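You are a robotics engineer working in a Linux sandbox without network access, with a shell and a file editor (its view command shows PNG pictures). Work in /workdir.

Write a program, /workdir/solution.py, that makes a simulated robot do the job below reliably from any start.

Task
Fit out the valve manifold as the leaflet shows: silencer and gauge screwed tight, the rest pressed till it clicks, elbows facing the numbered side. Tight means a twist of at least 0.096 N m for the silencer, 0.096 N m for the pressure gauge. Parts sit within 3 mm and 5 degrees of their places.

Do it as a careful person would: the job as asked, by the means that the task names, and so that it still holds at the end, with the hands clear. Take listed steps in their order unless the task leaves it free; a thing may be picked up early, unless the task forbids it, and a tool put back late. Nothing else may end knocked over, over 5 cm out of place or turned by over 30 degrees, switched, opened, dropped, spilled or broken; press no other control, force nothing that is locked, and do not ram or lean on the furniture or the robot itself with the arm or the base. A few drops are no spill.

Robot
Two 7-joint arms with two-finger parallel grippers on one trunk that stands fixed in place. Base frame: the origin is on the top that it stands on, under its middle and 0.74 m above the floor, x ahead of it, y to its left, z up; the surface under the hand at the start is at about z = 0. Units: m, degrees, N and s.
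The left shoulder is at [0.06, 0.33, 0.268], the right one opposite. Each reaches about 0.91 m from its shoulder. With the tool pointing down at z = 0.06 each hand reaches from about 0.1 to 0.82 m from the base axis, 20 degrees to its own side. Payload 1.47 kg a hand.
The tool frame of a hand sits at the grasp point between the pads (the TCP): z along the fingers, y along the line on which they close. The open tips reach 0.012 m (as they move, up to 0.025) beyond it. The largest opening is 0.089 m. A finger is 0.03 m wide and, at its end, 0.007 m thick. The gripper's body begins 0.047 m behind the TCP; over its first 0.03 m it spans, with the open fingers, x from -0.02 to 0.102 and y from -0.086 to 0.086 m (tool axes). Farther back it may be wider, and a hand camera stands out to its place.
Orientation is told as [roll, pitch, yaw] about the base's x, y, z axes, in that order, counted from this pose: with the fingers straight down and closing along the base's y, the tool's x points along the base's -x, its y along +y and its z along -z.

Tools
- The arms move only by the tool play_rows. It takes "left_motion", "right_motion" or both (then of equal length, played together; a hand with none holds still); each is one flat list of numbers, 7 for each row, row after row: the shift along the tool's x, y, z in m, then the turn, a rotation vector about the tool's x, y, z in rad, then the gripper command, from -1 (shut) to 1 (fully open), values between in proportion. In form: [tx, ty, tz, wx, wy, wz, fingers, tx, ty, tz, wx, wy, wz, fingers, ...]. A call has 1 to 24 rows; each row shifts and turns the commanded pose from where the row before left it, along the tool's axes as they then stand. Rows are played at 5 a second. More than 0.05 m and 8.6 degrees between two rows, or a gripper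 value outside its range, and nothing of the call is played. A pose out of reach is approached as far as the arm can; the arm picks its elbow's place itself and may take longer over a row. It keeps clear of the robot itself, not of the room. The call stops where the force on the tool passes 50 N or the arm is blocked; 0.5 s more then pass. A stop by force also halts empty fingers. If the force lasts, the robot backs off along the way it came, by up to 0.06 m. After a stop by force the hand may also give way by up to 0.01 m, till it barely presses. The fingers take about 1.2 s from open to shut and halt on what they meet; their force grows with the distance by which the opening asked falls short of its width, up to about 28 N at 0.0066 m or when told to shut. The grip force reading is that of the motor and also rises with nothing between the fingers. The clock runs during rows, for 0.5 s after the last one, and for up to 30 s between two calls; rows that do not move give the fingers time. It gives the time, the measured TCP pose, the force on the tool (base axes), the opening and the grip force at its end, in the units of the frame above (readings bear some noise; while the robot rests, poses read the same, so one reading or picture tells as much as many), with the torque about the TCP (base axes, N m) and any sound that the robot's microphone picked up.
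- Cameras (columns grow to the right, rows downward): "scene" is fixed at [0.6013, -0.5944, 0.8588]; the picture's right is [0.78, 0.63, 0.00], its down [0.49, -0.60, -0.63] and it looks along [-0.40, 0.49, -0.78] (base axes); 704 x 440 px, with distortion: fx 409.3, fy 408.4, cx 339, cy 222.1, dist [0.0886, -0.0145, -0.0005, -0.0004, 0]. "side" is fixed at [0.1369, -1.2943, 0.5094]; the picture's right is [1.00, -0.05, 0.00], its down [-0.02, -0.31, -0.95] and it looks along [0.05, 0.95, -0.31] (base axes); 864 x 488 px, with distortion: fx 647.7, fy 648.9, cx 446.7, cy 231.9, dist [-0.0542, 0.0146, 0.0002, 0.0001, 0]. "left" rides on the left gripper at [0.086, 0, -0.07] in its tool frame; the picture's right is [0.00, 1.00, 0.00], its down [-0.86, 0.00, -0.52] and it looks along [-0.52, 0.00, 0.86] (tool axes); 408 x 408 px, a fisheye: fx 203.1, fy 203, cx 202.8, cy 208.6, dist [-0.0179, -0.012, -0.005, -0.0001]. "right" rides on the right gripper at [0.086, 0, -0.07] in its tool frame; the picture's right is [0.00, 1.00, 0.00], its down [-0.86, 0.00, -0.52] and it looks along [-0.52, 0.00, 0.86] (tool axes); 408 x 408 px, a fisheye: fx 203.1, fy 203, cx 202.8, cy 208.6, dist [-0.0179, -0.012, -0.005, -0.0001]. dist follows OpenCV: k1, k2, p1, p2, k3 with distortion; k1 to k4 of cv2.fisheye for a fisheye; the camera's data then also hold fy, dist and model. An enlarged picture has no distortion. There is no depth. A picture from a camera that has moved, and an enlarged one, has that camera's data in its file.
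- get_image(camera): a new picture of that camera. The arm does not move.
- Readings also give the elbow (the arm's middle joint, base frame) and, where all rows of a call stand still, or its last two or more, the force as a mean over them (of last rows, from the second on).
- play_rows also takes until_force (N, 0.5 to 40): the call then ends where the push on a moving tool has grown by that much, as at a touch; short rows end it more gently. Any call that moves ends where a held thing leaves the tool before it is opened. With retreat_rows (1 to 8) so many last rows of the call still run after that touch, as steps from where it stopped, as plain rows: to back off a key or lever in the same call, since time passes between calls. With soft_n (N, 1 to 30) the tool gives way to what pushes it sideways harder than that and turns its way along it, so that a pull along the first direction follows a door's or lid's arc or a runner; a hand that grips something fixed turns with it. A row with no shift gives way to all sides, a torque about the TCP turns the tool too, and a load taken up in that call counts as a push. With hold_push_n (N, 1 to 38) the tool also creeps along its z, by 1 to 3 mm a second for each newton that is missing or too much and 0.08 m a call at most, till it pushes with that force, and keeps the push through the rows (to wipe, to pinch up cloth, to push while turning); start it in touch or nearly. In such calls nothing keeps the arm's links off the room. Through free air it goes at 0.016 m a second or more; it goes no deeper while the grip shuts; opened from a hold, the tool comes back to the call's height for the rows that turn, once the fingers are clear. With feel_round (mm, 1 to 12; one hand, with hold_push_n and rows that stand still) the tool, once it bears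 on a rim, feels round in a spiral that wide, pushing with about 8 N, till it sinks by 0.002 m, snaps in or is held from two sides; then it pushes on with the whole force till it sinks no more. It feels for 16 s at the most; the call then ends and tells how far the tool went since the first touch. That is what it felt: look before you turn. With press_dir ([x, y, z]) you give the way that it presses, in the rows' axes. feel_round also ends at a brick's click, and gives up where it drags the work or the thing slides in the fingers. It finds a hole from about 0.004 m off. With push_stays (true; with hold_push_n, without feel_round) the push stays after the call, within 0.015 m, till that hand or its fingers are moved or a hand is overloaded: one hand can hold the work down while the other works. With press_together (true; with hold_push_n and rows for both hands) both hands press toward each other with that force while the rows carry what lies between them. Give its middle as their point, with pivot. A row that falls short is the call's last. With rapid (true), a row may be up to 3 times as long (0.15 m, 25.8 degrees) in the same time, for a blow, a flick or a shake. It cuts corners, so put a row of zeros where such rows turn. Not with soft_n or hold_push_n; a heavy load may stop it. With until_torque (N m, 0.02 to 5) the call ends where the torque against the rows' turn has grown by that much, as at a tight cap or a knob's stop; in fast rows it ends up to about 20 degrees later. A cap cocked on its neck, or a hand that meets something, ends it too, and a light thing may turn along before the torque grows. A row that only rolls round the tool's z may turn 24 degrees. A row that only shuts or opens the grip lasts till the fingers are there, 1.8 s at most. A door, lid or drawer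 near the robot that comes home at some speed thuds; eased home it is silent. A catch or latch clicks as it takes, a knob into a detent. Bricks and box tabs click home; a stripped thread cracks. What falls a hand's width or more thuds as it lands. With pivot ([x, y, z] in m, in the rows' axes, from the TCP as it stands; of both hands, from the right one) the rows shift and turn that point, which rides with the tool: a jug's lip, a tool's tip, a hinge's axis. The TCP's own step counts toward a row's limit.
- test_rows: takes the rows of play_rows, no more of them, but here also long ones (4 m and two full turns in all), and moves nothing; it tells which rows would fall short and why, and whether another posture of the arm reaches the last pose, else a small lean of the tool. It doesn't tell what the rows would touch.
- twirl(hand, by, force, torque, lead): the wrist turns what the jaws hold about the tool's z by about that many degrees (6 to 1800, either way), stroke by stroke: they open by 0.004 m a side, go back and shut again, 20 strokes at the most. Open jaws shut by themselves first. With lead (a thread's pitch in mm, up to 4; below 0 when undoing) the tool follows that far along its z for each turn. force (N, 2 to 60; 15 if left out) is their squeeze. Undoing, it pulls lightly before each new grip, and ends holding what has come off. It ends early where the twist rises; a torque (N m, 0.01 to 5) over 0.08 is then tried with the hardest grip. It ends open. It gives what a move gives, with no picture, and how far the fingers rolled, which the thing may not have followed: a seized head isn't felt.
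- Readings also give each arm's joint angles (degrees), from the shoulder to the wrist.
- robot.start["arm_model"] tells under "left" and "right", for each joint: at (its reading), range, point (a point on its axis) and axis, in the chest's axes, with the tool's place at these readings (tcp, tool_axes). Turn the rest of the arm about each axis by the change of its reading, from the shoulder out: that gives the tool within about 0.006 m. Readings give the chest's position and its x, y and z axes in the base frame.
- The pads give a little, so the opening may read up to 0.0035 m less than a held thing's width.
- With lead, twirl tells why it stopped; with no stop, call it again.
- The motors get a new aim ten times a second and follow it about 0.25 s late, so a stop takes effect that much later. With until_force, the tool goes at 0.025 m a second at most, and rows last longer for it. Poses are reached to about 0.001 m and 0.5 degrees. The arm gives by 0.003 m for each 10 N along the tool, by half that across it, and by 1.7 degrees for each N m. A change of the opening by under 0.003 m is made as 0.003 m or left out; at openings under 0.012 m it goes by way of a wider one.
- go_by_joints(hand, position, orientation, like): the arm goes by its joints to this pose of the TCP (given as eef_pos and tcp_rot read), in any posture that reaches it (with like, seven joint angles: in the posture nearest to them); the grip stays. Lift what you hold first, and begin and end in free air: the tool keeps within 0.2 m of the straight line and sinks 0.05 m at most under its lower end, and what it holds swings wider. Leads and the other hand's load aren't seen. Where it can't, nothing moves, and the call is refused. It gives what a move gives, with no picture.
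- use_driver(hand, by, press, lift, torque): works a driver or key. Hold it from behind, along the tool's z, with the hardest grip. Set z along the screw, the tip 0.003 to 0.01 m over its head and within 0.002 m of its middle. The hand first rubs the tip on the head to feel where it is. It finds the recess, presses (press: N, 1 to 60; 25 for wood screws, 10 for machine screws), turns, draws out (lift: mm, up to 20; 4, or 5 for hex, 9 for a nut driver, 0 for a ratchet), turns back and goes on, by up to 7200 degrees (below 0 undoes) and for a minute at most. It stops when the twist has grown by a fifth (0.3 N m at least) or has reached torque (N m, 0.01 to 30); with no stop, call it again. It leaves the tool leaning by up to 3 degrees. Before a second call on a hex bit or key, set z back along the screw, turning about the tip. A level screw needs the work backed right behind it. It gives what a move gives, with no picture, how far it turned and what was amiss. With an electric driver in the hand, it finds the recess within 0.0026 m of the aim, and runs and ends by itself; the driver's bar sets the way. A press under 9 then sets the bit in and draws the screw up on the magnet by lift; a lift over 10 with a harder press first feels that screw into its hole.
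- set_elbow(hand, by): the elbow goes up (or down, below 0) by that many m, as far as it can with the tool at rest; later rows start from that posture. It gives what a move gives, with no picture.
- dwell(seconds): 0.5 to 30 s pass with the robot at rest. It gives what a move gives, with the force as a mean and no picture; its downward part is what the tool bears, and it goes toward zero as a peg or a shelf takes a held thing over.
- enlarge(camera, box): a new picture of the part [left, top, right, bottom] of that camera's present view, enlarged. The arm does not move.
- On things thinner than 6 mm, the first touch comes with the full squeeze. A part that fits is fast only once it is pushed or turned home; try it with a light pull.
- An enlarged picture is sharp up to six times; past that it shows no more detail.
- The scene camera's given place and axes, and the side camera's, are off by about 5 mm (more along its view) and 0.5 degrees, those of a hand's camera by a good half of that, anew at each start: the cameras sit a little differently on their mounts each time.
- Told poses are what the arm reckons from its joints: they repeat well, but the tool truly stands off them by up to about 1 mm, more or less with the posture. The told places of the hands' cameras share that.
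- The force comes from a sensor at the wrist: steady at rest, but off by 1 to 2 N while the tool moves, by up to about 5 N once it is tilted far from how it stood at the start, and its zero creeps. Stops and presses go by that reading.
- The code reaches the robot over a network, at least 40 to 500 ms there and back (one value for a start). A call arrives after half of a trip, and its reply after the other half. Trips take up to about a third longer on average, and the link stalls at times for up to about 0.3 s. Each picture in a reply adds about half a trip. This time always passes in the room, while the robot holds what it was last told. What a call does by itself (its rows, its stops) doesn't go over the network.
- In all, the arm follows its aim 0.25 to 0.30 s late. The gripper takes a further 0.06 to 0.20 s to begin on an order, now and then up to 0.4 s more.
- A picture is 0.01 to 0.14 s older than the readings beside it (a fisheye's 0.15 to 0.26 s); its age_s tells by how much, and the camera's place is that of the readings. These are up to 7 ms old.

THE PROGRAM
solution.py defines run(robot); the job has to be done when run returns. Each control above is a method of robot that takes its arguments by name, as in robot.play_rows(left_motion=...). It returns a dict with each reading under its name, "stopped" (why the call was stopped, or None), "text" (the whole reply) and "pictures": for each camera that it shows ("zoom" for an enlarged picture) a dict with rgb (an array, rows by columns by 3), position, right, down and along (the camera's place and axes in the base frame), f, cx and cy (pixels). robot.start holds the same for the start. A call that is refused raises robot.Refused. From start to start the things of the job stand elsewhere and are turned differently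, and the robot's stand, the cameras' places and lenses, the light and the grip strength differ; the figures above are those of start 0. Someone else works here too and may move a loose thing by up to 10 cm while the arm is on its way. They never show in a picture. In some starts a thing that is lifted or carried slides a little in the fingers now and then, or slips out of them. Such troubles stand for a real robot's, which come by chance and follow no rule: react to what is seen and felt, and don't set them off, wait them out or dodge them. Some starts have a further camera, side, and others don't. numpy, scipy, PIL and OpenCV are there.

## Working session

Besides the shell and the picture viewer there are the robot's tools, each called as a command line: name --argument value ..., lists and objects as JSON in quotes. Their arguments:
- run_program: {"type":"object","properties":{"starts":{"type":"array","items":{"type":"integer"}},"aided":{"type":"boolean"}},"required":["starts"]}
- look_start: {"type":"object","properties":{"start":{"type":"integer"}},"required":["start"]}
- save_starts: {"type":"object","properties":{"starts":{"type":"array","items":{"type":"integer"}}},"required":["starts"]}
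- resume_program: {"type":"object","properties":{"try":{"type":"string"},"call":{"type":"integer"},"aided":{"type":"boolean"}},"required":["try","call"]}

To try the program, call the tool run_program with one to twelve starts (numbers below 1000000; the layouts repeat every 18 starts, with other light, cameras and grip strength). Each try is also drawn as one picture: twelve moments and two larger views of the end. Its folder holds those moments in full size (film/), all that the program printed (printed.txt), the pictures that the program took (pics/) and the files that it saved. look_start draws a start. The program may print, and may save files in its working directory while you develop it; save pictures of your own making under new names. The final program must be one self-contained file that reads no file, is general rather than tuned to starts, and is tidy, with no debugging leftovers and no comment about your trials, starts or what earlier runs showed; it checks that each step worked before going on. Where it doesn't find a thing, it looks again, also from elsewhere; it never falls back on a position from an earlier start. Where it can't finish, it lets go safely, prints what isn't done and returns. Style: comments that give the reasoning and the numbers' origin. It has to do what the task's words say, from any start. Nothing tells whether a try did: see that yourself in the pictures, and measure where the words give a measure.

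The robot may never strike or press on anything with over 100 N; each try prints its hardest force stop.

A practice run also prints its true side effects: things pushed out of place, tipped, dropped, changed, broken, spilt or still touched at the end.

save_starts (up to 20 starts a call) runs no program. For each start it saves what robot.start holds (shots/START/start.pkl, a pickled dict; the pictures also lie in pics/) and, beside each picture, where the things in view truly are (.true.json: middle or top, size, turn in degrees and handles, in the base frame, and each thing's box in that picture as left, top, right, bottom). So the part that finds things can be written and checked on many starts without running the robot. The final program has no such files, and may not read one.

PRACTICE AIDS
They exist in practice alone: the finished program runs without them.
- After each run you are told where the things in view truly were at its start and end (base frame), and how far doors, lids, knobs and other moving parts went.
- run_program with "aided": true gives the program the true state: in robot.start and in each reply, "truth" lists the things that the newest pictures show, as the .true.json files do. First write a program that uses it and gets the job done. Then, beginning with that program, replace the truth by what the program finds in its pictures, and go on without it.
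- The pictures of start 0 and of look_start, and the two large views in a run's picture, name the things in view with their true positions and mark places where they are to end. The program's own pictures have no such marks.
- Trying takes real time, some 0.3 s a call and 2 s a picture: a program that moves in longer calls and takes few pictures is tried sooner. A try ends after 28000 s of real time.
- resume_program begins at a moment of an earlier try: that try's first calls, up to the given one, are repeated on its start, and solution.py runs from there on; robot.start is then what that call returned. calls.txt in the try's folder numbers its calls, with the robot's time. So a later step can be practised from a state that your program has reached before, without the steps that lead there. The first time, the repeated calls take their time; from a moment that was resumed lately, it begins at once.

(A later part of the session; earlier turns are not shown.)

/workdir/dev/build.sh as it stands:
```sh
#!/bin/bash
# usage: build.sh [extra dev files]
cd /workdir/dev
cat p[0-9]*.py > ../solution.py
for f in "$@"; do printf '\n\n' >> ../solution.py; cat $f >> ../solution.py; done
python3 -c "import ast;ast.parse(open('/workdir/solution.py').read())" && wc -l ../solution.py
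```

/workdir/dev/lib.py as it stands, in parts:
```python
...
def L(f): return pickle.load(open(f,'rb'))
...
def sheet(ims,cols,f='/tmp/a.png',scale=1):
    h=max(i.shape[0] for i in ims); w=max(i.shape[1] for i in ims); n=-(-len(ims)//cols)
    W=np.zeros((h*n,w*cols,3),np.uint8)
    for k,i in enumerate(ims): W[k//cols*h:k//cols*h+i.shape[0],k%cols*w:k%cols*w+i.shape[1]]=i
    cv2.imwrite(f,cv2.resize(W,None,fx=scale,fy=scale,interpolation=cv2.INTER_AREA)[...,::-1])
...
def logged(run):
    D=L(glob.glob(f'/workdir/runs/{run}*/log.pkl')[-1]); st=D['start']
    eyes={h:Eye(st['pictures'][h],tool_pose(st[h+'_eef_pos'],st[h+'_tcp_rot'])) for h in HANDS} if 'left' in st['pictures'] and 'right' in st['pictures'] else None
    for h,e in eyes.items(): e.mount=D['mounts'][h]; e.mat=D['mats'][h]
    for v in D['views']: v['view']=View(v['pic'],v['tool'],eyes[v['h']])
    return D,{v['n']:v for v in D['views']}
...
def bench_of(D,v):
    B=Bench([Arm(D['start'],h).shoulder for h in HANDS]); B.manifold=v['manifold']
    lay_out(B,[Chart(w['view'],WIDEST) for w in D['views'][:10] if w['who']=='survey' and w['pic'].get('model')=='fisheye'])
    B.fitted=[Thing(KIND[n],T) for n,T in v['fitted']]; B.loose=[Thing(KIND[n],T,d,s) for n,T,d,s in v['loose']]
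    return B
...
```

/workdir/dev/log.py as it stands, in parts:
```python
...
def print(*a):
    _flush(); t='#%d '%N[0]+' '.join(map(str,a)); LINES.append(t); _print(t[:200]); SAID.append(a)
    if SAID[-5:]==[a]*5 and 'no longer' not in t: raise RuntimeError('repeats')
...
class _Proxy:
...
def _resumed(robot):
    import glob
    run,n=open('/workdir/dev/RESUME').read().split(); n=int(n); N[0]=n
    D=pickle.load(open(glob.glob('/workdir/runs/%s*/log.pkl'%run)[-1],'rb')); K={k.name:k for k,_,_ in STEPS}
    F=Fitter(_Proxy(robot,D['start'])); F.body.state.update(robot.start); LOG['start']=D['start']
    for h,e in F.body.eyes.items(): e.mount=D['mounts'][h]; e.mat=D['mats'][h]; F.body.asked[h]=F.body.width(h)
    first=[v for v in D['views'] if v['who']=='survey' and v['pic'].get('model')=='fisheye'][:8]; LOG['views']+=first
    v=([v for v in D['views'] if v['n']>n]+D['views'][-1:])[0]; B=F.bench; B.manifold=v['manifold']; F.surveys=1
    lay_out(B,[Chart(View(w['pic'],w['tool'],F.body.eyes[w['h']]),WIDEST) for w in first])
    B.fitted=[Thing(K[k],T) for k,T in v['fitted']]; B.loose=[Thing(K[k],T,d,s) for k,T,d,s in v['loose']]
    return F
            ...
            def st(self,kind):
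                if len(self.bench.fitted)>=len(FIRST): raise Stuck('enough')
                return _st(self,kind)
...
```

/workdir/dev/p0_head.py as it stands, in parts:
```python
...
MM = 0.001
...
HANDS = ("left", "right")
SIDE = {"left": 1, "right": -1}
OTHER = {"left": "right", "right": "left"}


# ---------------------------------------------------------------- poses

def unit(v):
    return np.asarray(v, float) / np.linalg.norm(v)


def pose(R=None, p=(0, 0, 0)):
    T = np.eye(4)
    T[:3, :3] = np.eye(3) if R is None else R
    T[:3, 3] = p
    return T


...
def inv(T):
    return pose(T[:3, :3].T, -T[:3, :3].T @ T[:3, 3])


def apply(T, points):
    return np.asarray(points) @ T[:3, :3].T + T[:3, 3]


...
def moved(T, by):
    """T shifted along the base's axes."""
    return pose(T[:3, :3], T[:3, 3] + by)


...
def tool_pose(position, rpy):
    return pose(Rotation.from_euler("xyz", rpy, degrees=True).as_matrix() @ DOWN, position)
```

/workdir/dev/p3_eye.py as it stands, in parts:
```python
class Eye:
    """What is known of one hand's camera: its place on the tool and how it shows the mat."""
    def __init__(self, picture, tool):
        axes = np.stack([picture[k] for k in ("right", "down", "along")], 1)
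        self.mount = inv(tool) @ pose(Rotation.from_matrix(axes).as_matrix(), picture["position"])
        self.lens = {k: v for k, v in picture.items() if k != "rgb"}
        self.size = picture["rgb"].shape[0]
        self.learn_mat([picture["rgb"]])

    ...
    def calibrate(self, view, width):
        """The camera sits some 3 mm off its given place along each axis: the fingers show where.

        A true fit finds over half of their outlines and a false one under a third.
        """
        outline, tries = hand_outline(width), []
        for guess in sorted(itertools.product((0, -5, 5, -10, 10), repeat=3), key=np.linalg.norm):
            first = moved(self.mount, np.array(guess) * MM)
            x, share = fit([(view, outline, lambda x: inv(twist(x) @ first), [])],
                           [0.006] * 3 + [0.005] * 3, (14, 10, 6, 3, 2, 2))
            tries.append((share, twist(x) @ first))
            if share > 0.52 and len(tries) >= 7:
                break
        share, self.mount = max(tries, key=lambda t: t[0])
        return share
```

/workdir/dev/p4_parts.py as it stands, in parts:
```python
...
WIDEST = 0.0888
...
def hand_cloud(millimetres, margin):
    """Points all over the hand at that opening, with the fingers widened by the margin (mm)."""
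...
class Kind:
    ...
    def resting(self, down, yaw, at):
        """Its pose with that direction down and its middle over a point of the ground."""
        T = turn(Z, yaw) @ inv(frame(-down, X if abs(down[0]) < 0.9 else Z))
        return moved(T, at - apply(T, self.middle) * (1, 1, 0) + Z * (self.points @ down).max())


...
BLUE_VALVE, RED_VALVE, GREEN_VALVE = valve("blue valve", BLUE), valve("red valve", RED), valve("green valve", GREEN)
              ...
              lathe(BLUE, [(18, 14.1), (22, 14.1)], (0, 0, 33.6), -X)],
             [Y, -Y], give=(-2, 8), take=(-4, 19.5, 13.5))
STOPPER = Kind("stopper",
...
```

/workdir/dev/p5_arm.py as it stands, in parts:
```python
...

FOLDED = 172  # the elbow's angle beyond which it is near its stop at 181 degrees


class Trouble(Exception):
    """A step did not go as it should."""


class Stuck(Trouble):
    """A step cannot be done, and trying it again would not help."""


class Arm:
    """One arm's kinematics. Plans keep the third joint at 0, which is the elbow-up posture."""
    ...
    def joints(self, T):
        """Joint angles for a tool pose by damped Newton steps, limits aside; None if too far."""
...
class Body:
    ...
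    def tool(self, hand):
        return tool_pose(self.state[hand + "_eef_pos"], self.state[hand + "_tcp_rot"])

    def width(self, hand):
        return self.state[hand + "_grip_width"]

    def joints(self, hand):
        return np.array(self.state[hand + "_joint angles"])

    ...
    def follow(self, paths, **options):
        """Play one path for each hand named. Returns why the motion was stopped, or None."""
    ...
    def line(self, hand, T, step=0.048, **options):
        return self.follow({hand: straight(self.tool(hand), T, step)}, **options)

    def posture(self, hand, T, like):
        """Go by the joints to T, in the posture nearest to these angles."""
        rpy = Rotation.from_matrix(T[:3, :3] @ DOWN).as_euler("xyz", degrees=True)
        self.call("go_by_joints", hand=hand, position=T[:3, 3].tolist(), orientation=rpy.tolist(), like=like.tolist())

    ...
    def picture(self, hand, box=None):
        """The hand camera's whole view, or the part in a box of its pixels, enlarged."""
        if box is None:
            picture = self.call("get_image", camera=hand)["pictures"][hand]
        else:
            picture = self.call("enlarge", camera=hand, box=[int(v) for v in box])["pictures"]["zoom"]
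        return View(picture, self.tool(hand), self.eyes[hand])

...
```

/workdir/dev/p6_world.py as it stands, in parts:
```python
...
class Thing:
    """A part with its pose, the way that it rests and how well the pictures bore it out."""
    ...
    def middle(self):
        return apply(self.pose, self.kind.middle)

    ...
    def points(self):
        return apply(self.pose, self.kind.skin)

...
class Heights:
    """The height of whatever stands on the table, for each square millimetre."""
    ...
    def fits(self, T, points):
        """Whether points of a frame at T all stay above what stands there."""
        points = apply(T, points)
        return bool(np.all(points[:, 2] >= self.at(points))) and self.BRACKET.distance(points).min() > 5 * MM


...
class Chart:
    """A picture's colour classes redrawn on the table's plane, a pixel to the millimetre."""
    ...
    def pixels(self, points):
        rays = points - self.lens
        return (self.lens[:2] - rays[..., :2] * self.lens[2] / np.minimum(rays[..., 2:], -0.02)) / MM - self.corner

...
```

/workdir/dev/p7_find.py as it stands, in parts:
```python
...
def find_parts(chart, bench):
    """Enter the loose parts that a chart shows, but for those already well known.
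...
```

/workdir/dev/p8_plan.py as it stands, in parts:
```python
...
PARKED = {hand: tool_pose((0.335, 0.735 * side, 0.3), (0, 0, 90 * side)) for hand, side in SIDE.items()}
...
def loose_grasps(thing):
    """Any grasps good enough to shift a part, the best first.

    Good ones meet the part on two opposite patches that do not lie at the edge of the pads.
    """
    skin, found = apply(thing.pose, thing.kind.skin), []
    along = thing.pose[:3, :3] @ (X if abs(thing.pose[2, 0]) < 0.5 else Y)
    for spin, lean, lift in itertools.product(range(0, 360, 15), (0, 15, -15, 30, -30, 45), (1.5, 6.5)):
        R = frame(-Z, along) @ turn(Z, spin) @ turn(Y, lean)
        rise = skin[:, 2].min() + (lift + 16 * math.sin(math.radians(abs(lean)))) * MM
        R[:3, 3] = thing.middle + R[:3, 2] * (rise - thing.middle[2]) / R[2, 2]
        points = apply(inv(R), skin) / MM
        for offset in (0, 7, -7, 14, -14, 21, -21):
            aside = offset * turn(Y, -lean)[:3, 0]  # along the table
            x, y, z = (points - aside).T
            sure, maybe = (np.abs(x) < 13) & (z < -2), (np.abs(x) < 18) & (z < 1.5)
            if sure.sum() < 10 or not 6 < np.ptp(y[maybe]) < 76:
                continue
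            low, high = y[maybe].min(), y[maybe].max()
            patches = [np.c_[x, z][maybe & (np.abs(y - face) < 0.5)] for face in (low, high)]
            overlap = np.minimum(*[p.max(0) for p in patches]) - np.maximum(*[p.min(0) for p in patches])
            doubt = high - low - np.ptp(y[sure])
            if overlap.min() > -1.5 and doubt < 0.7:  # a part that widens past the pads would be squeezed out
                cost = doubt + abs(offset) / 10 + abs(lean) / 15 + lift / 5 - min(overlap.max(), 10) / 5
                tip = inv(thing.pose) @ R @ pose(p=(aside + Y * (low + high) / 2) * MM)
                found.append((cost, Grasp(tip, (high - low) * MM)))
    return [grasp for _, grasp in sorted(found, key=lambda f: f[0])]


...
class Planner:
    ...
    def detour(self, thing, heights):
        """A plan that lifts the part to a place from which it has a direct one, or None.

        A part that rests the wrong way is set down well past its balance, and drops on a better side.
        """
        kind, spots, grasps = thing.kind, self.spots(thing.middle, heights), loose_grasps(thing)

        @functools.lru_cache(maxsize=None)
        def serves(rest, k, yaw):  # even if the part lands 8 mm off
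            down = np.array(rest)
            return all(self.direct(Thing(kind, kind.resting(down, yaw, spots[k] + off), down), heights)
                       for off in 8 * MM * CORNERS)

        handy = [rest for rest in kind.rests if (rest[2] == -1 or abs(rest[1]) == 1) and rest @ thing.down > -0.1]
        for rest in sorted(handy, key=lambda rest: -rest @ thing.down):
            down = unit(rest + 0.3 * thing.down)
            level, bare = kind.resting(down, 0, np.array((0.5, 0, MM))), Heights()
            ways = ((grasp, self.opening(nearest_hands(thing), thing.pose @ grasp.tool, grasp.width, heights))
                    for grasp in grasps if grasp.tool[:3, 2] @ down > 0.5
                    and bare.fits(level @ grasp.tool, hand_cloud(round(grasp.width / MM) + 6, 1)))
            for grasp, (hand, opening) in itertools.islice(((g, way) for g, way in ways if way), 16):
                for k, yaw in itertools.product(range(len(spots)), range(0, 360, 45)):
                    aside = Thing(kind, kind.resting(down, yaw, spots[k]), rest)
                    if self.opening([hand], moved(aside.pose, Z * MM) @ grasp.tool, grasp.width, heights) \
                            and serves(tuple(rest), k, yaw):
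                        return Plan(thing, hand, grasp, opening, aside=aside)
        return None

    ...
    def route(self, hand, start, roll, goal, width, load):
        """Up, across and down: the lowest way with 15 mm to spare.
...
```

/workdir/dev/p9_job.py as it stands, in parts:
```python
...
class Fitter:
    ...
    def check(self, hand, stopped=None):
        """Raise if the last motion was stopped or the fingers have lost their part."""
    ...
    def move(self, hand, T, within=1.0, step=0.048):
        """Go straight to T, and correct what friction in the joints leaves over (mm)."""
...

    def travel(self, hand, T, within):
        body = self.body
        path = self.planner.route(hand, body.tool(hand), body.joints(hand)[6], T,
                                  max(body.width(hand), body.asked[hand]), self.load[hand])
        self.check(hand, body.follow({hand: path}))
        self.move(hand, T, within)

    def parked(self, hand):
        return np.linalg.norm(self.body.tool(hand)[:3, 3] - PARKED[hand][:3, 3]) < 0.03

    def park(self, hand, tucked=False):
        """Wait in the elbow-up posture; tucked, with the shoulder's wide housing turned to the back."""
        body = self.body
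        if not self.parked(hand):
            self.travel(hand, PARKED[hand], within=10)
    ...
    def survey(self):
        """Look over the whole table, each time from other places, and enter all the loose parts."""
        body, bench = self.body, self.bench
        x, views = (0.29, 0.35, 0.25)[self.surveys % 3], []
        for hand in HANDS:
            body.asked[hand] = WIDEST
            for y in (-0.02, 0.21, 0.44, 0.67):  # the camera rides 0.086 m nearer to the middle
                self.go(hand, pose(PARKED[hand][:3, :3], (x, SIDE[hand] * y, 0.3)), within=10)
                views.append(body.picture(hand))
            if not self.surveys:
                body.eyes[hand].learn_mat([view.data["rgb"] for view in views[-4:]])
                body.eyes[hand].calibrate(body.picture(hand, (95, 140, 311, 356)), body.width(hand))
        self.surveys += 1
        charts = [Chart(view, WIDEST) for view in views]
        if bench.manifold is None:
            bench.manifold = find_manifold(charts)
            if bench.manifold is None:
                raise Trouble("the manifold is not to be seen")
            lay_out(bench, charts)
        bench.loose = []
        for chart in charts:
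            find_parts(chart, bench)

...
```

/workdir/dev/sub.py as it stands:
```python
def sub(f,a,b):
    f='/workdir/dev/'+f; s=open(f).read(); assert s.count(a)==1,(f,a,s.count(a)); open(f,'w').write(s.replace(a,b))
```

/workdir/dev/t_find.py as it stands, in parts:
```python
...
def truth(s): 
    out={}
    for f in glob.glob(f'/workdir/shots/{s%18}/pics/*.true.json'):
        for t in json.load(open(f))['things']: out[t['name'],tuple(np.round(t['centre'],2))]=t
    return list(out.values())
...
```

```bash
cd /workdir/dev; cp -r /workdir/dev /tmp/dev_backup_034; python3 - <<'E'
from sub import sub
sub('p9_job.py','''    def travel(self, hand, T, within):
        body = self.body
        path = self.planner.route(hand, body.tool(hand), body.joints(hand)[6], T,
                                  max(body.width(hand), body.asked[hand]), self.load[hand])
        self.check(hand, body.follow({hand: path}))
        self.move(hand, T, within)
''','''    def travel(self, hand, T, within):
        """Go to T through free air. An arm that has wound itself up on the way starts afresh from where it parks."""
        body = self.body
        for afresh in (False, True):
            if afresh:
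                body.line(hand, moved(body.tool(hand), Z * max(0.25 - body.tool(hand)[2, 3], 0)))
                body.posture(hand, PARKED[hand], body.arms[hand].joints(PARKED[hand]))
            path = self.planner.route(hand, body.tool(hand), body.joints(hand)[6], T,
                                      max(body.width(hand), body.asked[hand]), self.load[hand])
            self.check(hand, body.follow({hand: path}))
            if body.joints(hand)[5] > FLIPPED and np.linalg.norm((body.tool(hand) - T)[:3, 3]) < 0.03:
                break
        self.move(hand, T, within)
''')
sub('p5_arm.py','''FOLDED = 172  # the elbow's angle beyond which it is near its stop at 181 degrees
''','''FOLDED = 172  # the elbow's angle beyond which it is near its stop at 181 degrees
FLIPPED = -30  # plans bend the wrist back by 20 degrees at most; beyond this it has flipped over
''')
sub('p4_parts.py','''             [Y, -Y], give=(-2, 8)''','''             [Y, -Y, Z], give=(-2, 8)''')
sub('p8_plan.py','''        for rest in sorted(handy, key=lambda rest: -rest @ thing.down):
            down = unit(rest + 0.3 * thing.down)
''','''        for short, rest in itertools.product((0.3, 1.0), sorted(handy, key=lambda rest: -rest @ thing.down)):
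            down = unit(rest + short * thing.down)  # 17 or 45 degrees short of its new rest
''')
E
time python3 t_c.py 2>&1 | tail -n 32
python3 - <<'E'
# how often did a travel end more than 30 mm off, or with the wrist below -30, in ordinary runs?
import pickle,glob,re
for f in sorted(glob.glob('/workdir/runs/03[234]*/trace.txt')):
    t=open(f).read(); s=[float(x) for x in re.findall(r'short by ([0-9.]+) m',t)]
    print(f.split('/')[3],len(s),sorted(s)[-4:],t.count('does not get to'))
E
```

```text
322 []
324 []
326 []
328 []
333 []
335 []
337 []
339 []
blue valve [0. 1. 0.] ['direct 0s', 'direct 0s', 'direct 0s']
blue valve [-0. -1. -0.] ['direct 0s', 'direct 0s', 'direct 0s']
blue valve [-0. -0. -1.] ['direct 0s', 'direct 0s', 'direct 0s']
blue valve [-0.371  0.     0.928] ['None 0s', 'None 0s', 'None 0s']
blue valve [1. 0. 0.] ['aside[0. 1. 0.] 1s', 'aside[0. 1. 0.] 0s', 'aside[0. 1. 0.] 1s']
blue valve [-1. -0. -0.] ['aside[0. 1. 0.] 1s', 'aside[0. 1. 0.] 1s', 'aside[0. 1. 0.] 1s']
blanking plate [-0. -0. -1.] ['direct 0s', 'direct 0s', 'direct 0s']
blanking plate [0. 1. 0.] ['direct 0s', 'direct 0s', 'direct 0s']
blanking plate [-0. -1. -0.] ['direct 0s', 'direct 0s', 'direct 0s']
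blanking plate [0. 0. 1.] ['aside[0. 1. 0.] 0s', 'aside[0. 1. 0.] 0s', 'aside[0. 1. 0.] 0s']
elbow [0. 1. 0.] ['direct 0s', 'direct 0s', 'direct 0s']
elbow [-0. -1. -0.] ['direct 0s', 'direct 0s', 'direct 0s']
elbow [0. 0. 1.] ['aside[0. 1. 0.] 0s', 'aside[0. 1. 0.] 0s', 'aside[0. 1. 0.] 0s']
elbow [0. 0. 1.] ['aside[0. 1. 0.] 1s', 'aside[0. 1. 0.] 0s', 'aside[0. 1. 0.] 0s']
elbow [1. 0. 0.] ['aside[0. 1. 0.] 0s', 'aside[0. 1. 0.] 0s', 'aside[0. 1. 0.] 0s']
stopper [0. 1. 0.] ['direct 0s', 'direct 0s', 'direct 0s']
stopper [0. 0. 1.] ['aside[0. 1. 0.] 0s', 'aside[0. 1. 0.] 0s', 'aside[0. 1. 0.] 0s']
silencer [0. 1. 0.] ['direct 0s', 'direct 0s', 'direct 0s']
silencer [-0. -0. -1.] ['direct 0s', 'direct 0s', 'direct 0s']
silencer [0. 0. 1.] ['aside[0. 1. 0.] 0s', 'aside[0. 1. 0.] 0s', 'aside[0. 1. 0.] 0s']
gauge [-0. -0. -1.] ['direct 0s', 'direct 0s', 'direct 0s']
gauge [ 0.   0.8 -0.6] ['direct 0s', 'direct 0s', 'aside[0. 1. 0.] 0s']
gauge [0. 1. 0.] ['direct 0s', 'direct 0s', 'direct 0s']
gauge [0. 0. 1.] ['aside[0. 1. 0.] 0s', 'aside[0. 1. 0.] 0s', 'aside[0. 1. 0.] 0s']
032_start123 1 [0.005] 0
032_start92 0 [] 0
032_start97 0 [] 0
032_start98 0 [] 0
033_start100 0 [] 0
033_start103 5 [0.014, 0.031, 0.031, 0.032] 1
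033_start106 2 [0.004, 0.012] 0
033_start93 0 [] 0
033_start94 0 [] 0
033_start95 5 [0.013, 0.014, 0.014, 0.029] 1
033_start96 0 [] 0
033_start99 1 [0.012] 0
034_start100 0 [] 0
034_start102 0 [] 0
034_start104 0 [] 1
034_start107 0 [] 0
034_start93 0 [] 0
034_start94 0 [] 0
034_start97 21 [0.044, 0.044, 0.044, 0.045] 5
034_start99 0 [] 3
real	0m33.347s
user	0m35.261s
sys	0m1.364s
```

```bash
cd /workdir/dev; cat > t_ud.py <<'E'
exec(open('lib.py').read())
np.set_printoptions(suppress=True,linewidth=150,precision=2)
k=BLUE_VALVE; down=k.rests[3]
t=Thing(k,k.resting(down,10,np.array((0.43,0.25,0))),down)
gs=loose_grasps(t); print(len(gs))
for g in gs[:8]: print(g.width*1000,g.tool[:3,2],g.tool[:3,1],g.tool[:3,3]*1000,(t.pose@g.tool)[2,3])
for short in (0.3,0.7,1,1.3,1.6):
    d=unit(Y+short*down); level=k.resting(d,0,np.array((0.5,0,MM))); bare=Heights()
    a=[g for g in gs if g.tool[:3,2]@d>0.5]
    b=[g for g in a if bare.fits(level@g.tool,hand_cloud(round(g.width/MM)+6,1))]
    print(short,len(a),len(b),max([apply(level@g.tool,hand_cloud(round(g.width/MM)+6,1))[:,2].min() for g in a] or [0]))
E
python3 t_ud.py
```

```text
168
20.000000000000078 [-0.37  0.    0.93] [0. 1. 0.] [ 3.15  0.   15.13] 0.02648899889977996
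20.000000000000046 [-0.37  0.    0.93] [-0. -1. -0.] [ 3.15 -0.   15.13] 0.02648899889977996
20.000000000000078 [-0.37  0.    0.93] [0. 1. 0.] [ 9.65 -0.   17.73] 0.02648899889977996
20.000000000000078 [-0.37  0.    0.93] [0. 1. 0.] [-3.35  0.   12.53] 0.02648899889977996
20.000000000000046 [-0.37  0.    0.93] [-0. -1. -0.] [-3.35 -0.   12.53] 0.02648899889977996
20.000000000000046 [-0.37  0.    0.93] [-0. -1. -0.] [ 9.65 -0.   17.73] 0.02648899889977996
20.000000000000078 [-0.37  0.    0.93] [0. 1. 0.] [ 5.01  0.   10.49] 0.03148899889977995
20.000000000000078 [-0.12  0.    0.99] [0. 1. 0.] [ 1.44 -0.   10.9 ] 0.02977862413204688
0.3 0 0 0
0.7 84 0 -0.01870300203686885
1 154 0 -0.0058999267737726985
1.3 168 0 -0.00013733069268126452
1.6 168 70 0.001067441285740274
```

```bash
cd /workdir/dev; python3 - <<'E'
from sub import sub
sub('p8_plan.py','(0, 15, -15, 30, -30, 45), (1.5, 6.5)):','(0, 15, -15, 30, -30, 45), (1.5, 6.5, 20)):')
E
python3 t_ud.py | tail -n 5; python3 - <<'E'
exec(open('lib.py').read())
k=BLUE_VALVE
# centre of mass (uniform density) and the tilt at which the upside-down valve tips over sideways
vol=[ConvexHull(s.points).volume for s in k.solids]; c=sum(v*s.middle for v,s in zip(vol,k.solids))/sum(vol); d=k.rests[3]
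h=(k.points@d).max()-c@d; print(c,h,np.degrees(np.arctan(0.01/h)))
E
```

```text
0.3 0 0 0
0.7 126 0 -0.010961260387963925
1 231 42 0.003646014772245687
1.3 251 83 0.010563093160230824
1.6 251 153 0.01251541838980895
[0.00421289 0.         0.01830651] 0.02393487074711704 22.675194515039397
```

```bash
cd /workdir/dev; python3 - <<'E'
from sub import sub
sub('p8_plan.py','itertools.product((0.3, 1.0), sorted','itertools.product((0.3, 1.3), sorted')
sub('p8_plan.py','# 17 or 45 degrees short of its new rest','# tilted by 73 degrees or, where the hand has no room, by 38')
E
python3 t_c.py 2>&1 | grep -E "valve|None"; cat t_sv.py; cat t_lk.py
```

```text
blue valve [0. 1. 0.] ['direct 0s', 'direct 0s', 'direct 0s']
blue valve [-0. -1. -0.] ['direct 0s', 'direct 0s', 'direct 0s']
blue valve [-0. -0. -1.] ['direct 0s', 'direct 0s', 'direct 0s']
blue valve [-0.371  0.     0.928] ['aside[0. 1. 0.] 1s', 'aside[0. 1. 0.] 1s', 'aside[0. 1. 0.] 1s']
blue valve [1. 0. 0.] ['aside[0. 1. 0.] 1s', 'aside[0. 1. 0.] 1s', 'aside[0. 1. 0.] 1s']
blue valve [-1. -0. -0.] ['aside[0. 1. 0.] 1s', 'aside[0. 1. 0.] 1s', 'aside[0. 1. 0.] 1s']
exec(open('/workdir/dev/t_find.py').read().split("if __name__")[0])
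import re,multiprocessing as mp
def one(f):
    run=f.split('/')[-2]; s=int(re.search(r'start(\d+)',run).group(1))
    try: D,V=logged(run)
    except Exception as e: return run+' skip'
    first=[w for w in D['views'][:10] if w['who']=='survey' and w['pic'].get('model')=='fisheye']
    v=D['views'][-1]; B=bench_of(D,v); B.fitted=[]; B.loose=[]
    for w in first: find_parts(Chart(w['view'],WIDEST),B)
    TR=truth(s); bad=[]; ok=[]
    if not TR: return run+' no truth'
    for th in B.loose:
        tr=min(TR,key=lambda t:np.linalg.norm(th.middle-t['centre'])); d=np.linalg.norm(th.middle-tr['centre'])
        if d<0.012 and th.kind.name.split()[-1] in tr['name']: ok.append(th.score)
        else: bad.append('%s %.2f %s'%(th.kind.name,th.score,th.middle[:2].round(2)))
    return '%s ok %d min %.2f FALSE %s'%(run,len(ok),min(ok),bad)
if __name__=='__main__':
    with mp.Pool(4) as p:
        for r in p.imap(one,[f for pat in sys.argv[1:] for f in sorted(glob.glob('/workdir/runs/%s*/log.pkl'%pat))]): print(r)
exec(open('/workdir/dev/t_find.py').read().split("if __name__")[0])
import re,multiprocessing as mp
def rk(t): return [i for i,r in enumerate(t.kind.rests) if np.allclose(r,t.down)][0]
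def one(f):
    run=f.split('/')[-2]; D,V=logged(run); out=[]; B=None; n=0; sc=[]
    for k,v in enumerate(D['views'][:-1]):
        if v['who']!='look': continue
        if B is None: B=bench_of(D,v)
        B.fitted=[Thing(KIND[a],T) for a,T in v['fitted']]; B.loose=[Thing(KIND[a],T,d,s) for a,T,d,s in v['loose']]
        ch=Chart(v['view'],WIDEST); c=ch.ground(np.array(ch.seen.shape)/2)
        if not B.loose: continue
        th=min(B.loose,key=lambda t:np.linalg.norm(v['view'].pixels(t.middle[None])[0]-v['view'].rgb.shape[0]/2))
        B.loose=[t for t in B.loose if t is not th and not ch.shows(t)]; find_parts(ch,B); n+=1
        new=[t for t in B.loose if t.kind is th.kind and ch.shows(t)]
        t=min(new,key=lambda t:np.linalg.norm(t.middle-th.middle),default=None)
        if t: sc.append(t.score)
        if t is None or rk(t)!=rk(th) or t.score<0.35 or (angle(inv(t.pose)@th.pose)>25 and not(t.kind.round and abs(t.down[2])==1)): out.append('#%d %s r%d %.2f -> %s'%(v['n'],th.kind.name,rk(th),th.score,t and 'r%d %.2f %.0fmm %.0fd'%(rk(t),t.score,1000*np.linalg.norm(t.middle-th.middle),angle(inv(t.pose)@th.pose))))
    return '%s %d looks: %s'%(run,n,'; '.join(out))
if __name__=='__main__':
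    with mp.Pool(2) as p:
        for r in p.imap(one,[f for pat in sys.argv[1:] for f in sorted(glob.glob('/workdir/runs/%s*/log.pkl'%pat))]): print(r,flush=True)
```

```bash
cd /workdir/dev; nproc; (time python3 t_sv.py 033 032) 2>&1 | cut -c1-250; (time python3 t_lk.py 033) 2>&1 | cut -c1-600
```

```text
2
033_start100 ok 12 min 0.46 FALSE []
033_start103 ok 12 min 0.48 FALSE []
033_start106 ok 12 min 0.46 FALSE ['blue valve 0.29 [0.35 0.33]', 'gauge 0.16 [ 0.64 -0.18]']
033_start93 ok 12 min 0.42 FALSE ['gauge 0.32 [ 0.63 -0.22]']
033_start94 ok 12 min 0.51 FALSE []
033_start95 ok 12 min 0.45 FALSE ['gauge 0.11 [ 0.65 -0.22]']
033_start96 ok 12 min 0.51 FALSE []
033_start99 ok 12 min 0.52 FALSE []
032_start123 ok 11 min 0.41 FALSE ['elbow 0.62 [ 0.33 -0.29]']
032_start92 ok 12 min 0.53 FALSE ['elbow 0.44 [ 0.24 -0.24]']
032_start97 ok 12 min 0.46 FALSE []
032_start98 ok 12 min 0.51 FALSE ['gauge 0.18 [ 0.55 -0.38]']

real	2m29.218s
user	4m46.709s
sys	0m5.756s
033_start100 18 looks: #458 silencer r0 0.57 -> None; #462 elbow r0 0.37 -> None
033_start103 22 looks: #267 blanking plate r1 0.59 -> r0 0.70 2mm 91d
033_start106 22 looks: 
033_start93 18 looks: 
033_start94 17 looks: 
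033_start95 33 looks: #457 blanking plate r1 0.30 -> None; #460 stopper r0 0.73 -> None; #462 elbow r0 0.51 -> None; #491 blanking plate r1 0.27 -> None; #495 stopper r0 0.75 -> None; #498 elbow r0 0.51 -> None; #567 blanking plate r0 0.24 -> None; #573 blanking plate r1 0.49 -> r1 0.44 1mm 180d
033_start96 33 looks: #360 blanking plate r1 0.33 -> None; #362 elbow r0 0.53 -> None; #364 elbow r0 0.55 -> None; #395 blanking plate r1 0.27 -> None; #397 elbow r0 0.51 -> None; #400 elbow r0 0.57 -> None; #622 stopper r1 0.89 -> r0 0.78 14mm 139d; #814 silencer r0 0.71 -> r0 0.82 3mm 177d
033_start99 20 looks: #527 gauge r2 0.21 -> None; #529 gauge r0 0.58 -> None; #531 gauge r0 0.58 -> None

real	1m4.446s
user	1m55.462s
sys	0m2.678s
```

```bash
cd /workdir/dev; head -c 300 ../runs/032_start123/trace.txt; echo; head -c 300 ../runs/032_start92/trace.txt; echo; cat > /tmp/q.py <<'E'
exec(open('/workdir/dev/t_find.py').read().split("if __name__")[0])
np.set_printoptions(suppress=True,precision=3)
for run,s,p in (('032_start123',123,(0.33,-0.29)),('032_start92',92,(0.24,-0.24))):
    D,V=logged(run)
    first=[w for w in D['views'][:10] if w['who']=='survey' and w['pic'].get('model')=='fisheye']
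    B=bench_of(D,D['views'][-1]); B.fitted=[]; B.loose=[]
    for w in first: find_parts(Chart(w['view'],WIDEST),B)
    print(run,[(t.kind.name,t.middle,t.down,round(t.score,2)) for t in B.loose if np.linalg.norm(t.middle[:2]-p)<0.11])
    print('  truth',[(t['name'],np.array(t['centre'])) for t in truth(s) if np.linalg.norm(np.array(t['centre'][:2])-p)<0.11])
E
python3 /tmp/q.py
```

```text
#27 SURVEY blu0.7 red0.8 gre0.7 blu0.8 bla0.5 elb0.6 gau0.7 sil0.9 sto0.6 elb0.4 elb0.7 elb0.5 #31 look l blu 282.7,128.3,9.6 0.74 w71.9/72.0 pass 0.84 -0.0,-0.8,-1.6 1d held 0.81 -0.1,0.1,-0.7 0d #56 seat -0.5,-0.0 8:4.9 18:2.5 [#62 snap] 24:-1.2 3:-1.3 ok r t=147
#67 look r red 395.5,-139.1,9.6 0.
#29 SURVEY red0.8 blu0.7 blu0.7 gre0.5 sto0.8 bla0.6 elb0.4 gau0.5 elb0.5 elb0.6 elb0.6 sil0.6 elb0.5 #34 look l blu 399.9,194.2,9.6 0.69 w72.5/72.0 pass 0.96 -0.7,0.1,-0.8 1d held 0.84 -1.5,0.0,0.3 0d #63 seat 0.0,0.4 8:5.8 18:2.6 [#69 snap] 24:-1.1 3:-1.1 ok r t=165
#76 look l red 293.2,195.8,9.6 
032_start123 [('elbow', array([ 0.327, -0.291,  0.007]), array([-0., -1., -0.]), np.float64(0.62))]
  truth [('elbow fitting', array([ 0.339, -0.295,  0.007]))]
032_start92 [('elbow', array([ 0.243, -0.237,  0.039]), array([0., 1., 0.]), np.float64(0.44)), ('elbow', array([ 0.237, -0.273,  0.007]), array([0., 1., 0.]), np.float64(0.59))]
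  truth [('elbow fitting', array([ 0.239, -0.274,  0.007]))]
```

```bash
cd /workdir; ls; ls shots | tr '\n' ' '; ls shots/0 shots/0/pics 2>/dev/null; ls runs/033_start100 | head; python3 - <<'E'
import json,glob
f=sorted(glob.glob('/workdir/shots/1/pics/*scene*.true.json'))[0]
print(json.dumps(json.load(open(f)))[:2500])
E
```

```text
dev
pics
runs
shots
solution.py
start0
0 1 10 11 12 13 14 15 16 17 2 3 4 5 6 7 8 9 shots/0:
pics
start.pkl

shots/0/pics:
000_left.json
000_left.png
000_left.true.json
000_right.json
000_right.png
000_right.true.json
000_scene.json
000_scene.png
000_scene.true.json
000_side.json
000_side.png
000_side.true.json
calls.txt
film
film.png
log.pkl
pics
printed.txt
solution.py
trace.txt
{"time_s": 0.0, "things": [{"name": "solenoid valve", "centre": [0.264, 0.325, 0.01], "size": [0.02, 0.072, 0.046], "yaw": -72.0, "tilt": 90, "foot_top_z": [0.0, 0.02], "box": [197, 110, 222, 138]}, {"name": "solenoid valve", "centre": [0.161, 0.446, 0.01], "size": [0.02, 0.072, 0.046], "yaw": 17.0, "tilt": 90, "foot_top_z": [0.0, 0.02], "box": [137, 96, 169, 115]}, {"name": "solenoid valve", "centre": [0.433, 0.263, 0.01], "size": [0.02, 0.072, 0.046], "yaw": 130.0, "tilt": 90, "foot_top_z": [0.0, 0.02], "box": [273, 108, 296, 134]}, {"name": "blanking plate", "centre": [0.457, 0.458, 0.009], "size": [0.02, 0.072, 0.018], "yaw": -76.0, "tilt": 0, "foot_top_z": [0.0, 0.018], "box": [252, 70, 280, 89]}, {"name": "solenoid valve", "centre": [0.458, 0.126, 0.01], "size": [0.02, 0.072, 0.046], "yaw": 98.0, "tilt": 90, "foot_top_z": [0.0, 0.02], "box": [301, 135, 327, 166]}, {"name": "elbow fitting", "centre": [0.171, 0.076, 0.007], "size": [0.014, 0.029, 0.042], "yaw": 97.0, "tilt": 90, "foot_top_z": [0.0, 0.014], "box": [179, 194, 201, 212]}, {"name": "elbow fitting",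 "centre": [0.547, -0.317, 0.007], "size": [0.014, 0.029, 0.042], "yaw": 22.0, "tilt": 90, "foot_top_z": [0.0, 0.014], "box": [453, 270, 482, 288]}, {"name": "elbow fitting", "centre": [0.203, -0.366, 0.007], "size": [0.014, 0.029, 0.042], "yaw": 40.0, "tilt": 90, "foot_top_z": [0.0, 0.014], "box": [270, 368, 304, 391]}, {"name": "elbow fitting", "centre": [0.457, -0.045, 0.007], "size": [0.014, 0.029, 0.042], "yaw": 122.0, "tilt": 90, "foot_top_z": [0.0, 0.014], "box": [340, 191, 355, 208]}, {"name": "port stopper", "centre": [0.203, 0.02, 0.007], "size": [0.014, 0.014, 0.034], "yaw": 46.0, "tilt": 90, "foot_top_z": [0.0, 0.014], "box": [209, 208, 222, 224]}, {"name": "pressure gauge", "centre": [0.41, -0.131, 0.02], "size": [0.04, 0.04, 0.039], "yaw": -70.0, "tilt": 0, "foot_top_z": [0.0, 0.039], "box": [337, 215, 359, 239]}, {"name": "silencer", "centre": [0.219, -0.021, 0.008], "size": [0.02, 0.017, 0.044], "yaw": 143.0, "tilt": 92, "foot_top_z": [-0.001, 0.018], "box": [223, 216, 238, 236]}, {"name": "leaflet", "centre": [0.65, -0.063, 0.133], "size": [0.42, 0.193, 0.265], "yaw": -91.0, "tilt": 0, "foot_top_z": [0.0, 0.265], "box": [354, 6, 571, 265]}]}
```

```bash
cd /workdir/dev; cat > /tmp/cal.py <<'E'
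exec(open('/workdir/dev/lib.py').read())
for f in sorted(glob.glob('/workdir/runs/03[1234]*/log.pkl')):
    run=f.split('/')[-2]; D,V=logged(run); st=D['start']; out=[]
    for v in [v for v in D['views'][:10] if v['who']=='survey' and v['pic'].get('model')!='fisheye']:
        h=v['h']; e=v['view'].eye; e.mount=Eye(st['pictures'][h],tool_pose(st[h+'_eef_pos'],st[h+'_tcp_rot'])).mount; m0=e.mount
        s=e.calibrate(v['view'],v['w'][h]); out.append('%.2f %s'%(s,((e.mount-m0)[:3,3]*1000).round(1)))
    print(run,out)
E
python3 /tmp/cal.py
```

```text
032_start123 ['0.64 [-2.4 -2.  -1.7]', '0.68 [-3.   1.6 -1.6]']
032_start92 ['0.64 [-2.1  2.9  1.1]', '0.60 [-0.4 -1.4  0.8]']
032_start97 ['0.61 [-1.9  2.7  2.4]', '0.63 [ 1.2 -2.3 -0.5]']
032_start98 ['0.59 [-0.2 -2.2  1.1]', '0.66 [ 2.9  1.1 -3.7]']
033_start100 ['0.60 [-4.  -4.2  5.5]', '0.66 [-3.9 -2.   3.8]']
033_start103 ['0.58 [-1.   0.1  4.9]', '0.64 [-2.6  1.7  1.8]']
033_start106 ['0.57 [-2.   0.   1.3]', '0.65 [-0.5  1.   4.1]']
033_start93 ['0.62 [-3.2  1.4 -2. ]', '0.64 [ 1.5  1.8 -0.2]']
033_start94 ['0.59 [-1.1 -1.2  3.7]', '0.63 [-2.9 -3.9  2.1]']
033_start95 ['0.53 [ 0.7 -0.4  1.8]', '0.67 [ 3.4  2.  -6.3]']
033_start96 ['0.64 [-1.4  1.5 -1.9]', '0.60 [-0.8 -1.7  6.3]']
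033_start99 ['0.60 [-2.1  0.3 -0.2]', '0.67 [-0.3 -0.8 -1.2]']
034_start100 ['0.61 [-4.1 -4.3  5.5]', '0.64 [-4.  -2.   3.8]']
034_start102 ['0.55 [-7.1  1.8  7.8]', '0.68 [-1.  -1.3 -1.3]']
034_start104 ['0.60 [-3.7  4.5 11.3]', '0.66 [-4.2  1.6  2. ]']
034_start107 ['0.61 [ 5.3  0.5 -5.5]', '0.70 [-0.5  1.7  0.7]']
034_start93 ['0.65 [-3.1  1.4 -2. ]', '0.65 [ 1.5  1.8 -0.2]']
034_start94 ['0.58 [-1.1 -1.2  3.7]', '0.64 [-2.9 -3.9  2.1]']
034_start97 ['0.61 [-2.   2.7  2.4]', '0.63 [ 1.3 -2.3 -0.4]']
034_start99 ['0.58 [-2.1  0.3 -0.2]', '0.67 [-0.3 -0.8 -1.2]']
```

```bash
cd /workdir/dev; python3 - <<'E'
exec(open('lib.py').read())
ims=[]
for s in range(18):
    st=L(f'/workdir/shots/{s}/start.pkl'); best=None
    th=[t for f in glob.glob(f'/workdir/shots/{s}/pics/*.true.json') for t in json.load(open(f))['things'] if t['name']=='leaflet'][0]
    c=np.array(th['centre']); yaw=np.radians(th['yaw']); u=np.array([np.cos(yaw),np.sin(yaw),0]); u*=-np.sign(u[1]); n=np.cross(Z,u); n*=np.sign(n[0])
    g=np.mgrid[0.15:-0.15:240j,-0.215:0.215:344j]
    P=c+g[1][...,None]*u+g[0][...,None]*(0.5*n+0.866*Z)-0.02*n
    acc=[]
    for h in HANDS:
        p=st['pictures'][h]; C=pose(np.stack([p[k] for k in('right','down','along')],1),p['position'])
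        uv=pixels(p,apply(inv(C),P)).astype(np.float32)
        acc.append(cv2.remap(p['rgb'],uv[...,0],uv[...,1],cv2.INTER_CUBIC))
    im=max(acc,key=lambda a:(a.sum(-1)>60).mean()); ims.append(im)
sheet(ims,5)
E
```

```text
(no output)
```

View /tmp/a.png

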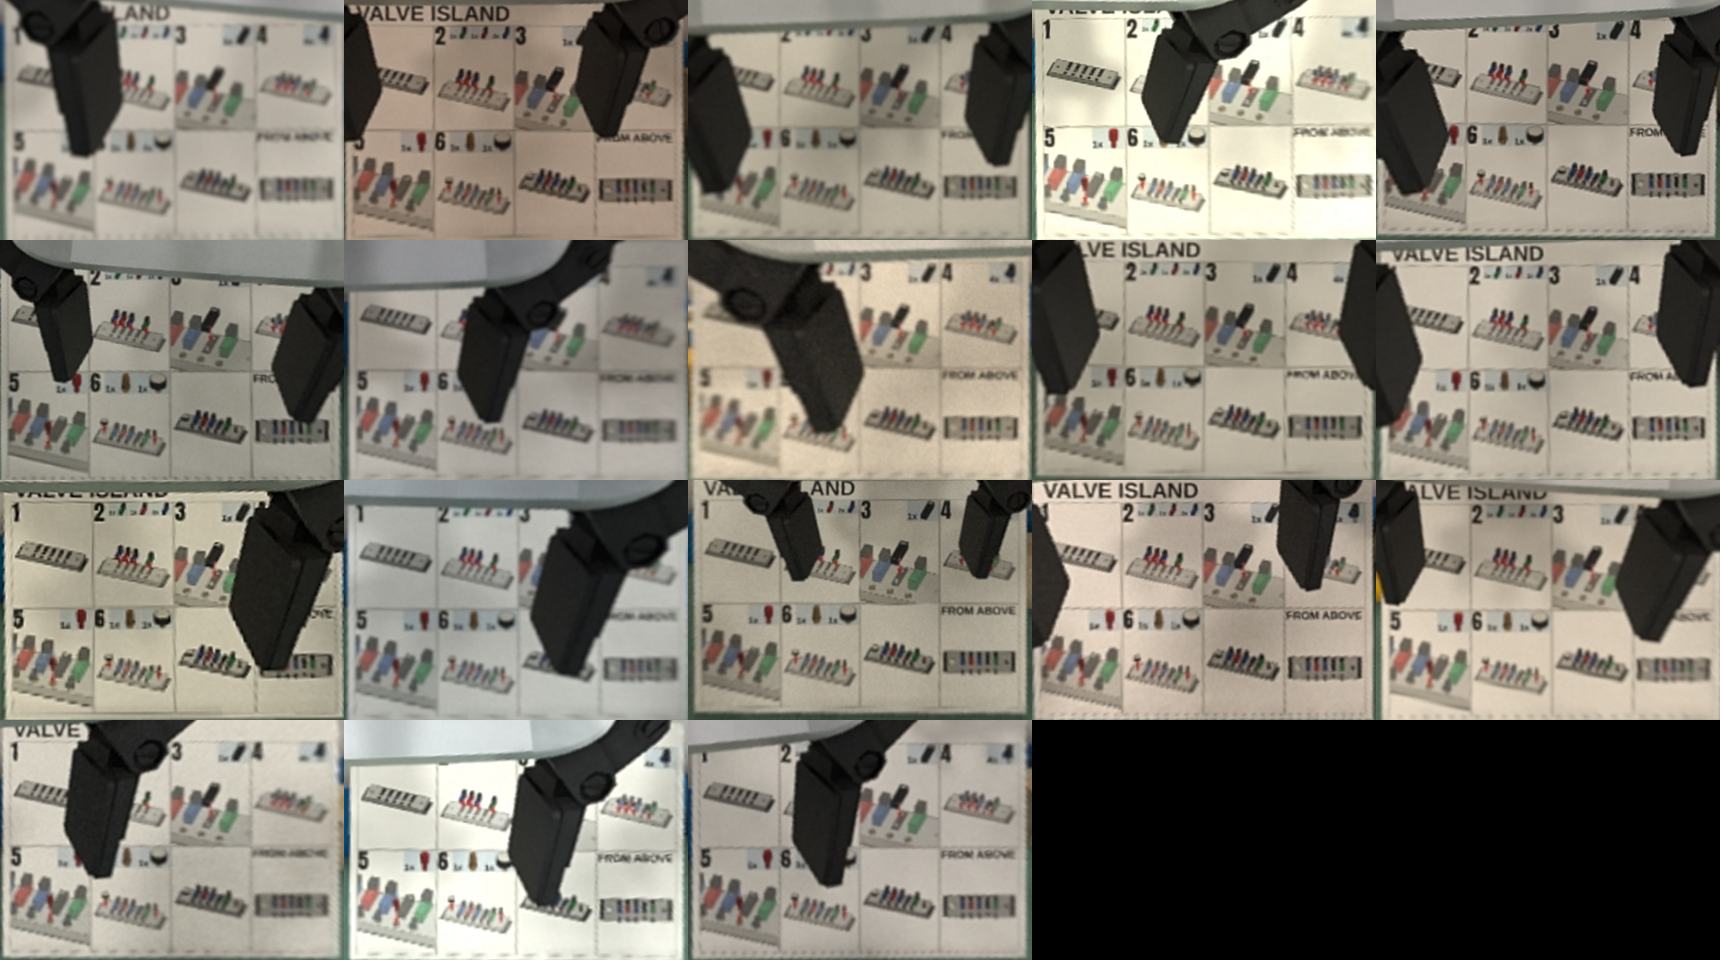

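```bash
cd /workdir/dev; python3 - <<'E'
from sub import sub
sub('p3_eye.py','''        self.size = picture["rgb"].shape[0]
''','''        self.size, self.calibrated = picture["rgb"].shape[0], False
''')
sub('p3_eye.py','''        share, self.mount = max(tries, key=lambda t: t[0])
        return share
''','''        share, mount = max(tries, key=lambda t: t[0])
        if share < 1 / 3:
            raise Trouble("a hand's camera does not show its own fingers")
        self.mount, self.calibrated = mount, True
''')
sub('p9_job.py','''        x, views = (0.29, 0.35, 0.25)[self.surveys % 3], []
''','''        x, views = (0.29, 0.35, 0.25)[self.surveys % 3], []
        self.surveys += 1
''')
sub('p9_job.py','''            if not self.surveys:
''','''            if not body.eyes[hand].calibrated:
''')
sub('p9_job.py','''        self.surveys += 1
        charts =''','''        charts =''')
sub('p5_arm.py','''class Trouble(Exception):
    """A step did not go as it should."""


class Stuck(Trouble):
    """A step cannot be done, and trying it again would not help."""


''','')
sub('p0_head.py','''OTHER = {"left": "right", "right": "left"}


''','''OTHER = {"left": "right", "right": "left"}


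class Trouble(Exception):
    """A step did not go as it should."""


class Stuck(Trouble):
    """A step cannot be done, and trying it again would not help."""


''')
sub('log.py',"e.mat=D['mats'][h]; F.body","e.mat=D['mats'][h]; e.calibrated=True; F.body")
E
./build.sh; cat > lint.py <<'E'
import ast,re,collections
src=open('/workdir/solution.py').read(); t=ast.parse(src)
words=collections.Counter(re.findall(r'[A-Za-z_]\w*',src))
for n in ast.walk(t):
    if isinstance(n,(ast.FunctionDef,ast.ClassDef)) and words[n.name]<2: print('unused def',n.name)
    if isinstance(n,ast.FunctionDef):
        st=[x.id for x in ast.walk(n) if isinstance(x,ast.Name) and isinstance(x.ctx,ast.Store)]+[a.arg for a in n.args.args]
        ld={x.id for x in ast.walk(n) if isinstance(x,ast.Name) and isinstance(x.ctx,ast.Load)}
        for v in set(st)-ld-{'_','self'}: print('unused local',n.name,v)
    if isinstance(n,ast.Attribute) and isinstance(n.ctx,ast.Store) and len(re.findall(r'\.'+n.attr+r'\b',src))<2: print('unused attr',n.attr)
for n in t.body:
    if isinstance(n,(ast.Assign,ast.Import,ast.ImportFrom)):
        for name in [x.id for x in ast.walk(n) if isinstance(x,ast.Name) and isinstance(x.ctx,ast.Store)]+[a.asname or a.name for a in getattr(n,'names',[])]:
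            if words[name]<2: print('unused global',name)
L=src.split('\n')
for i,l in enumerate(L):
    if len(l)>120: print('long',i+1,len(l))
    if l!=l.rstrip(): print('trailing',i+1)
    if re.match(r'(def |class |@|# ----)',l) and not L[i-1].startswith('@') and not (L[i-1]=='' and (L[i-2]=='' or L[i-2].startswith('# ----'))): print('blank',i+1,l)
    if i>2 and l==L[i-1]==L[i-2]=='' : print('three blanks',i+1)
print(repr(src[-60:]))
E
python3 lint.py
```

```text
1675 ../solution.py
'ts are fitted.")\n\n\ndef run(robot):\n    Fitter(robot).work()\n'
```

```bash
cd /workdir/dev; ./build.sh log.py
```

```text
1765 ../solution.py
```

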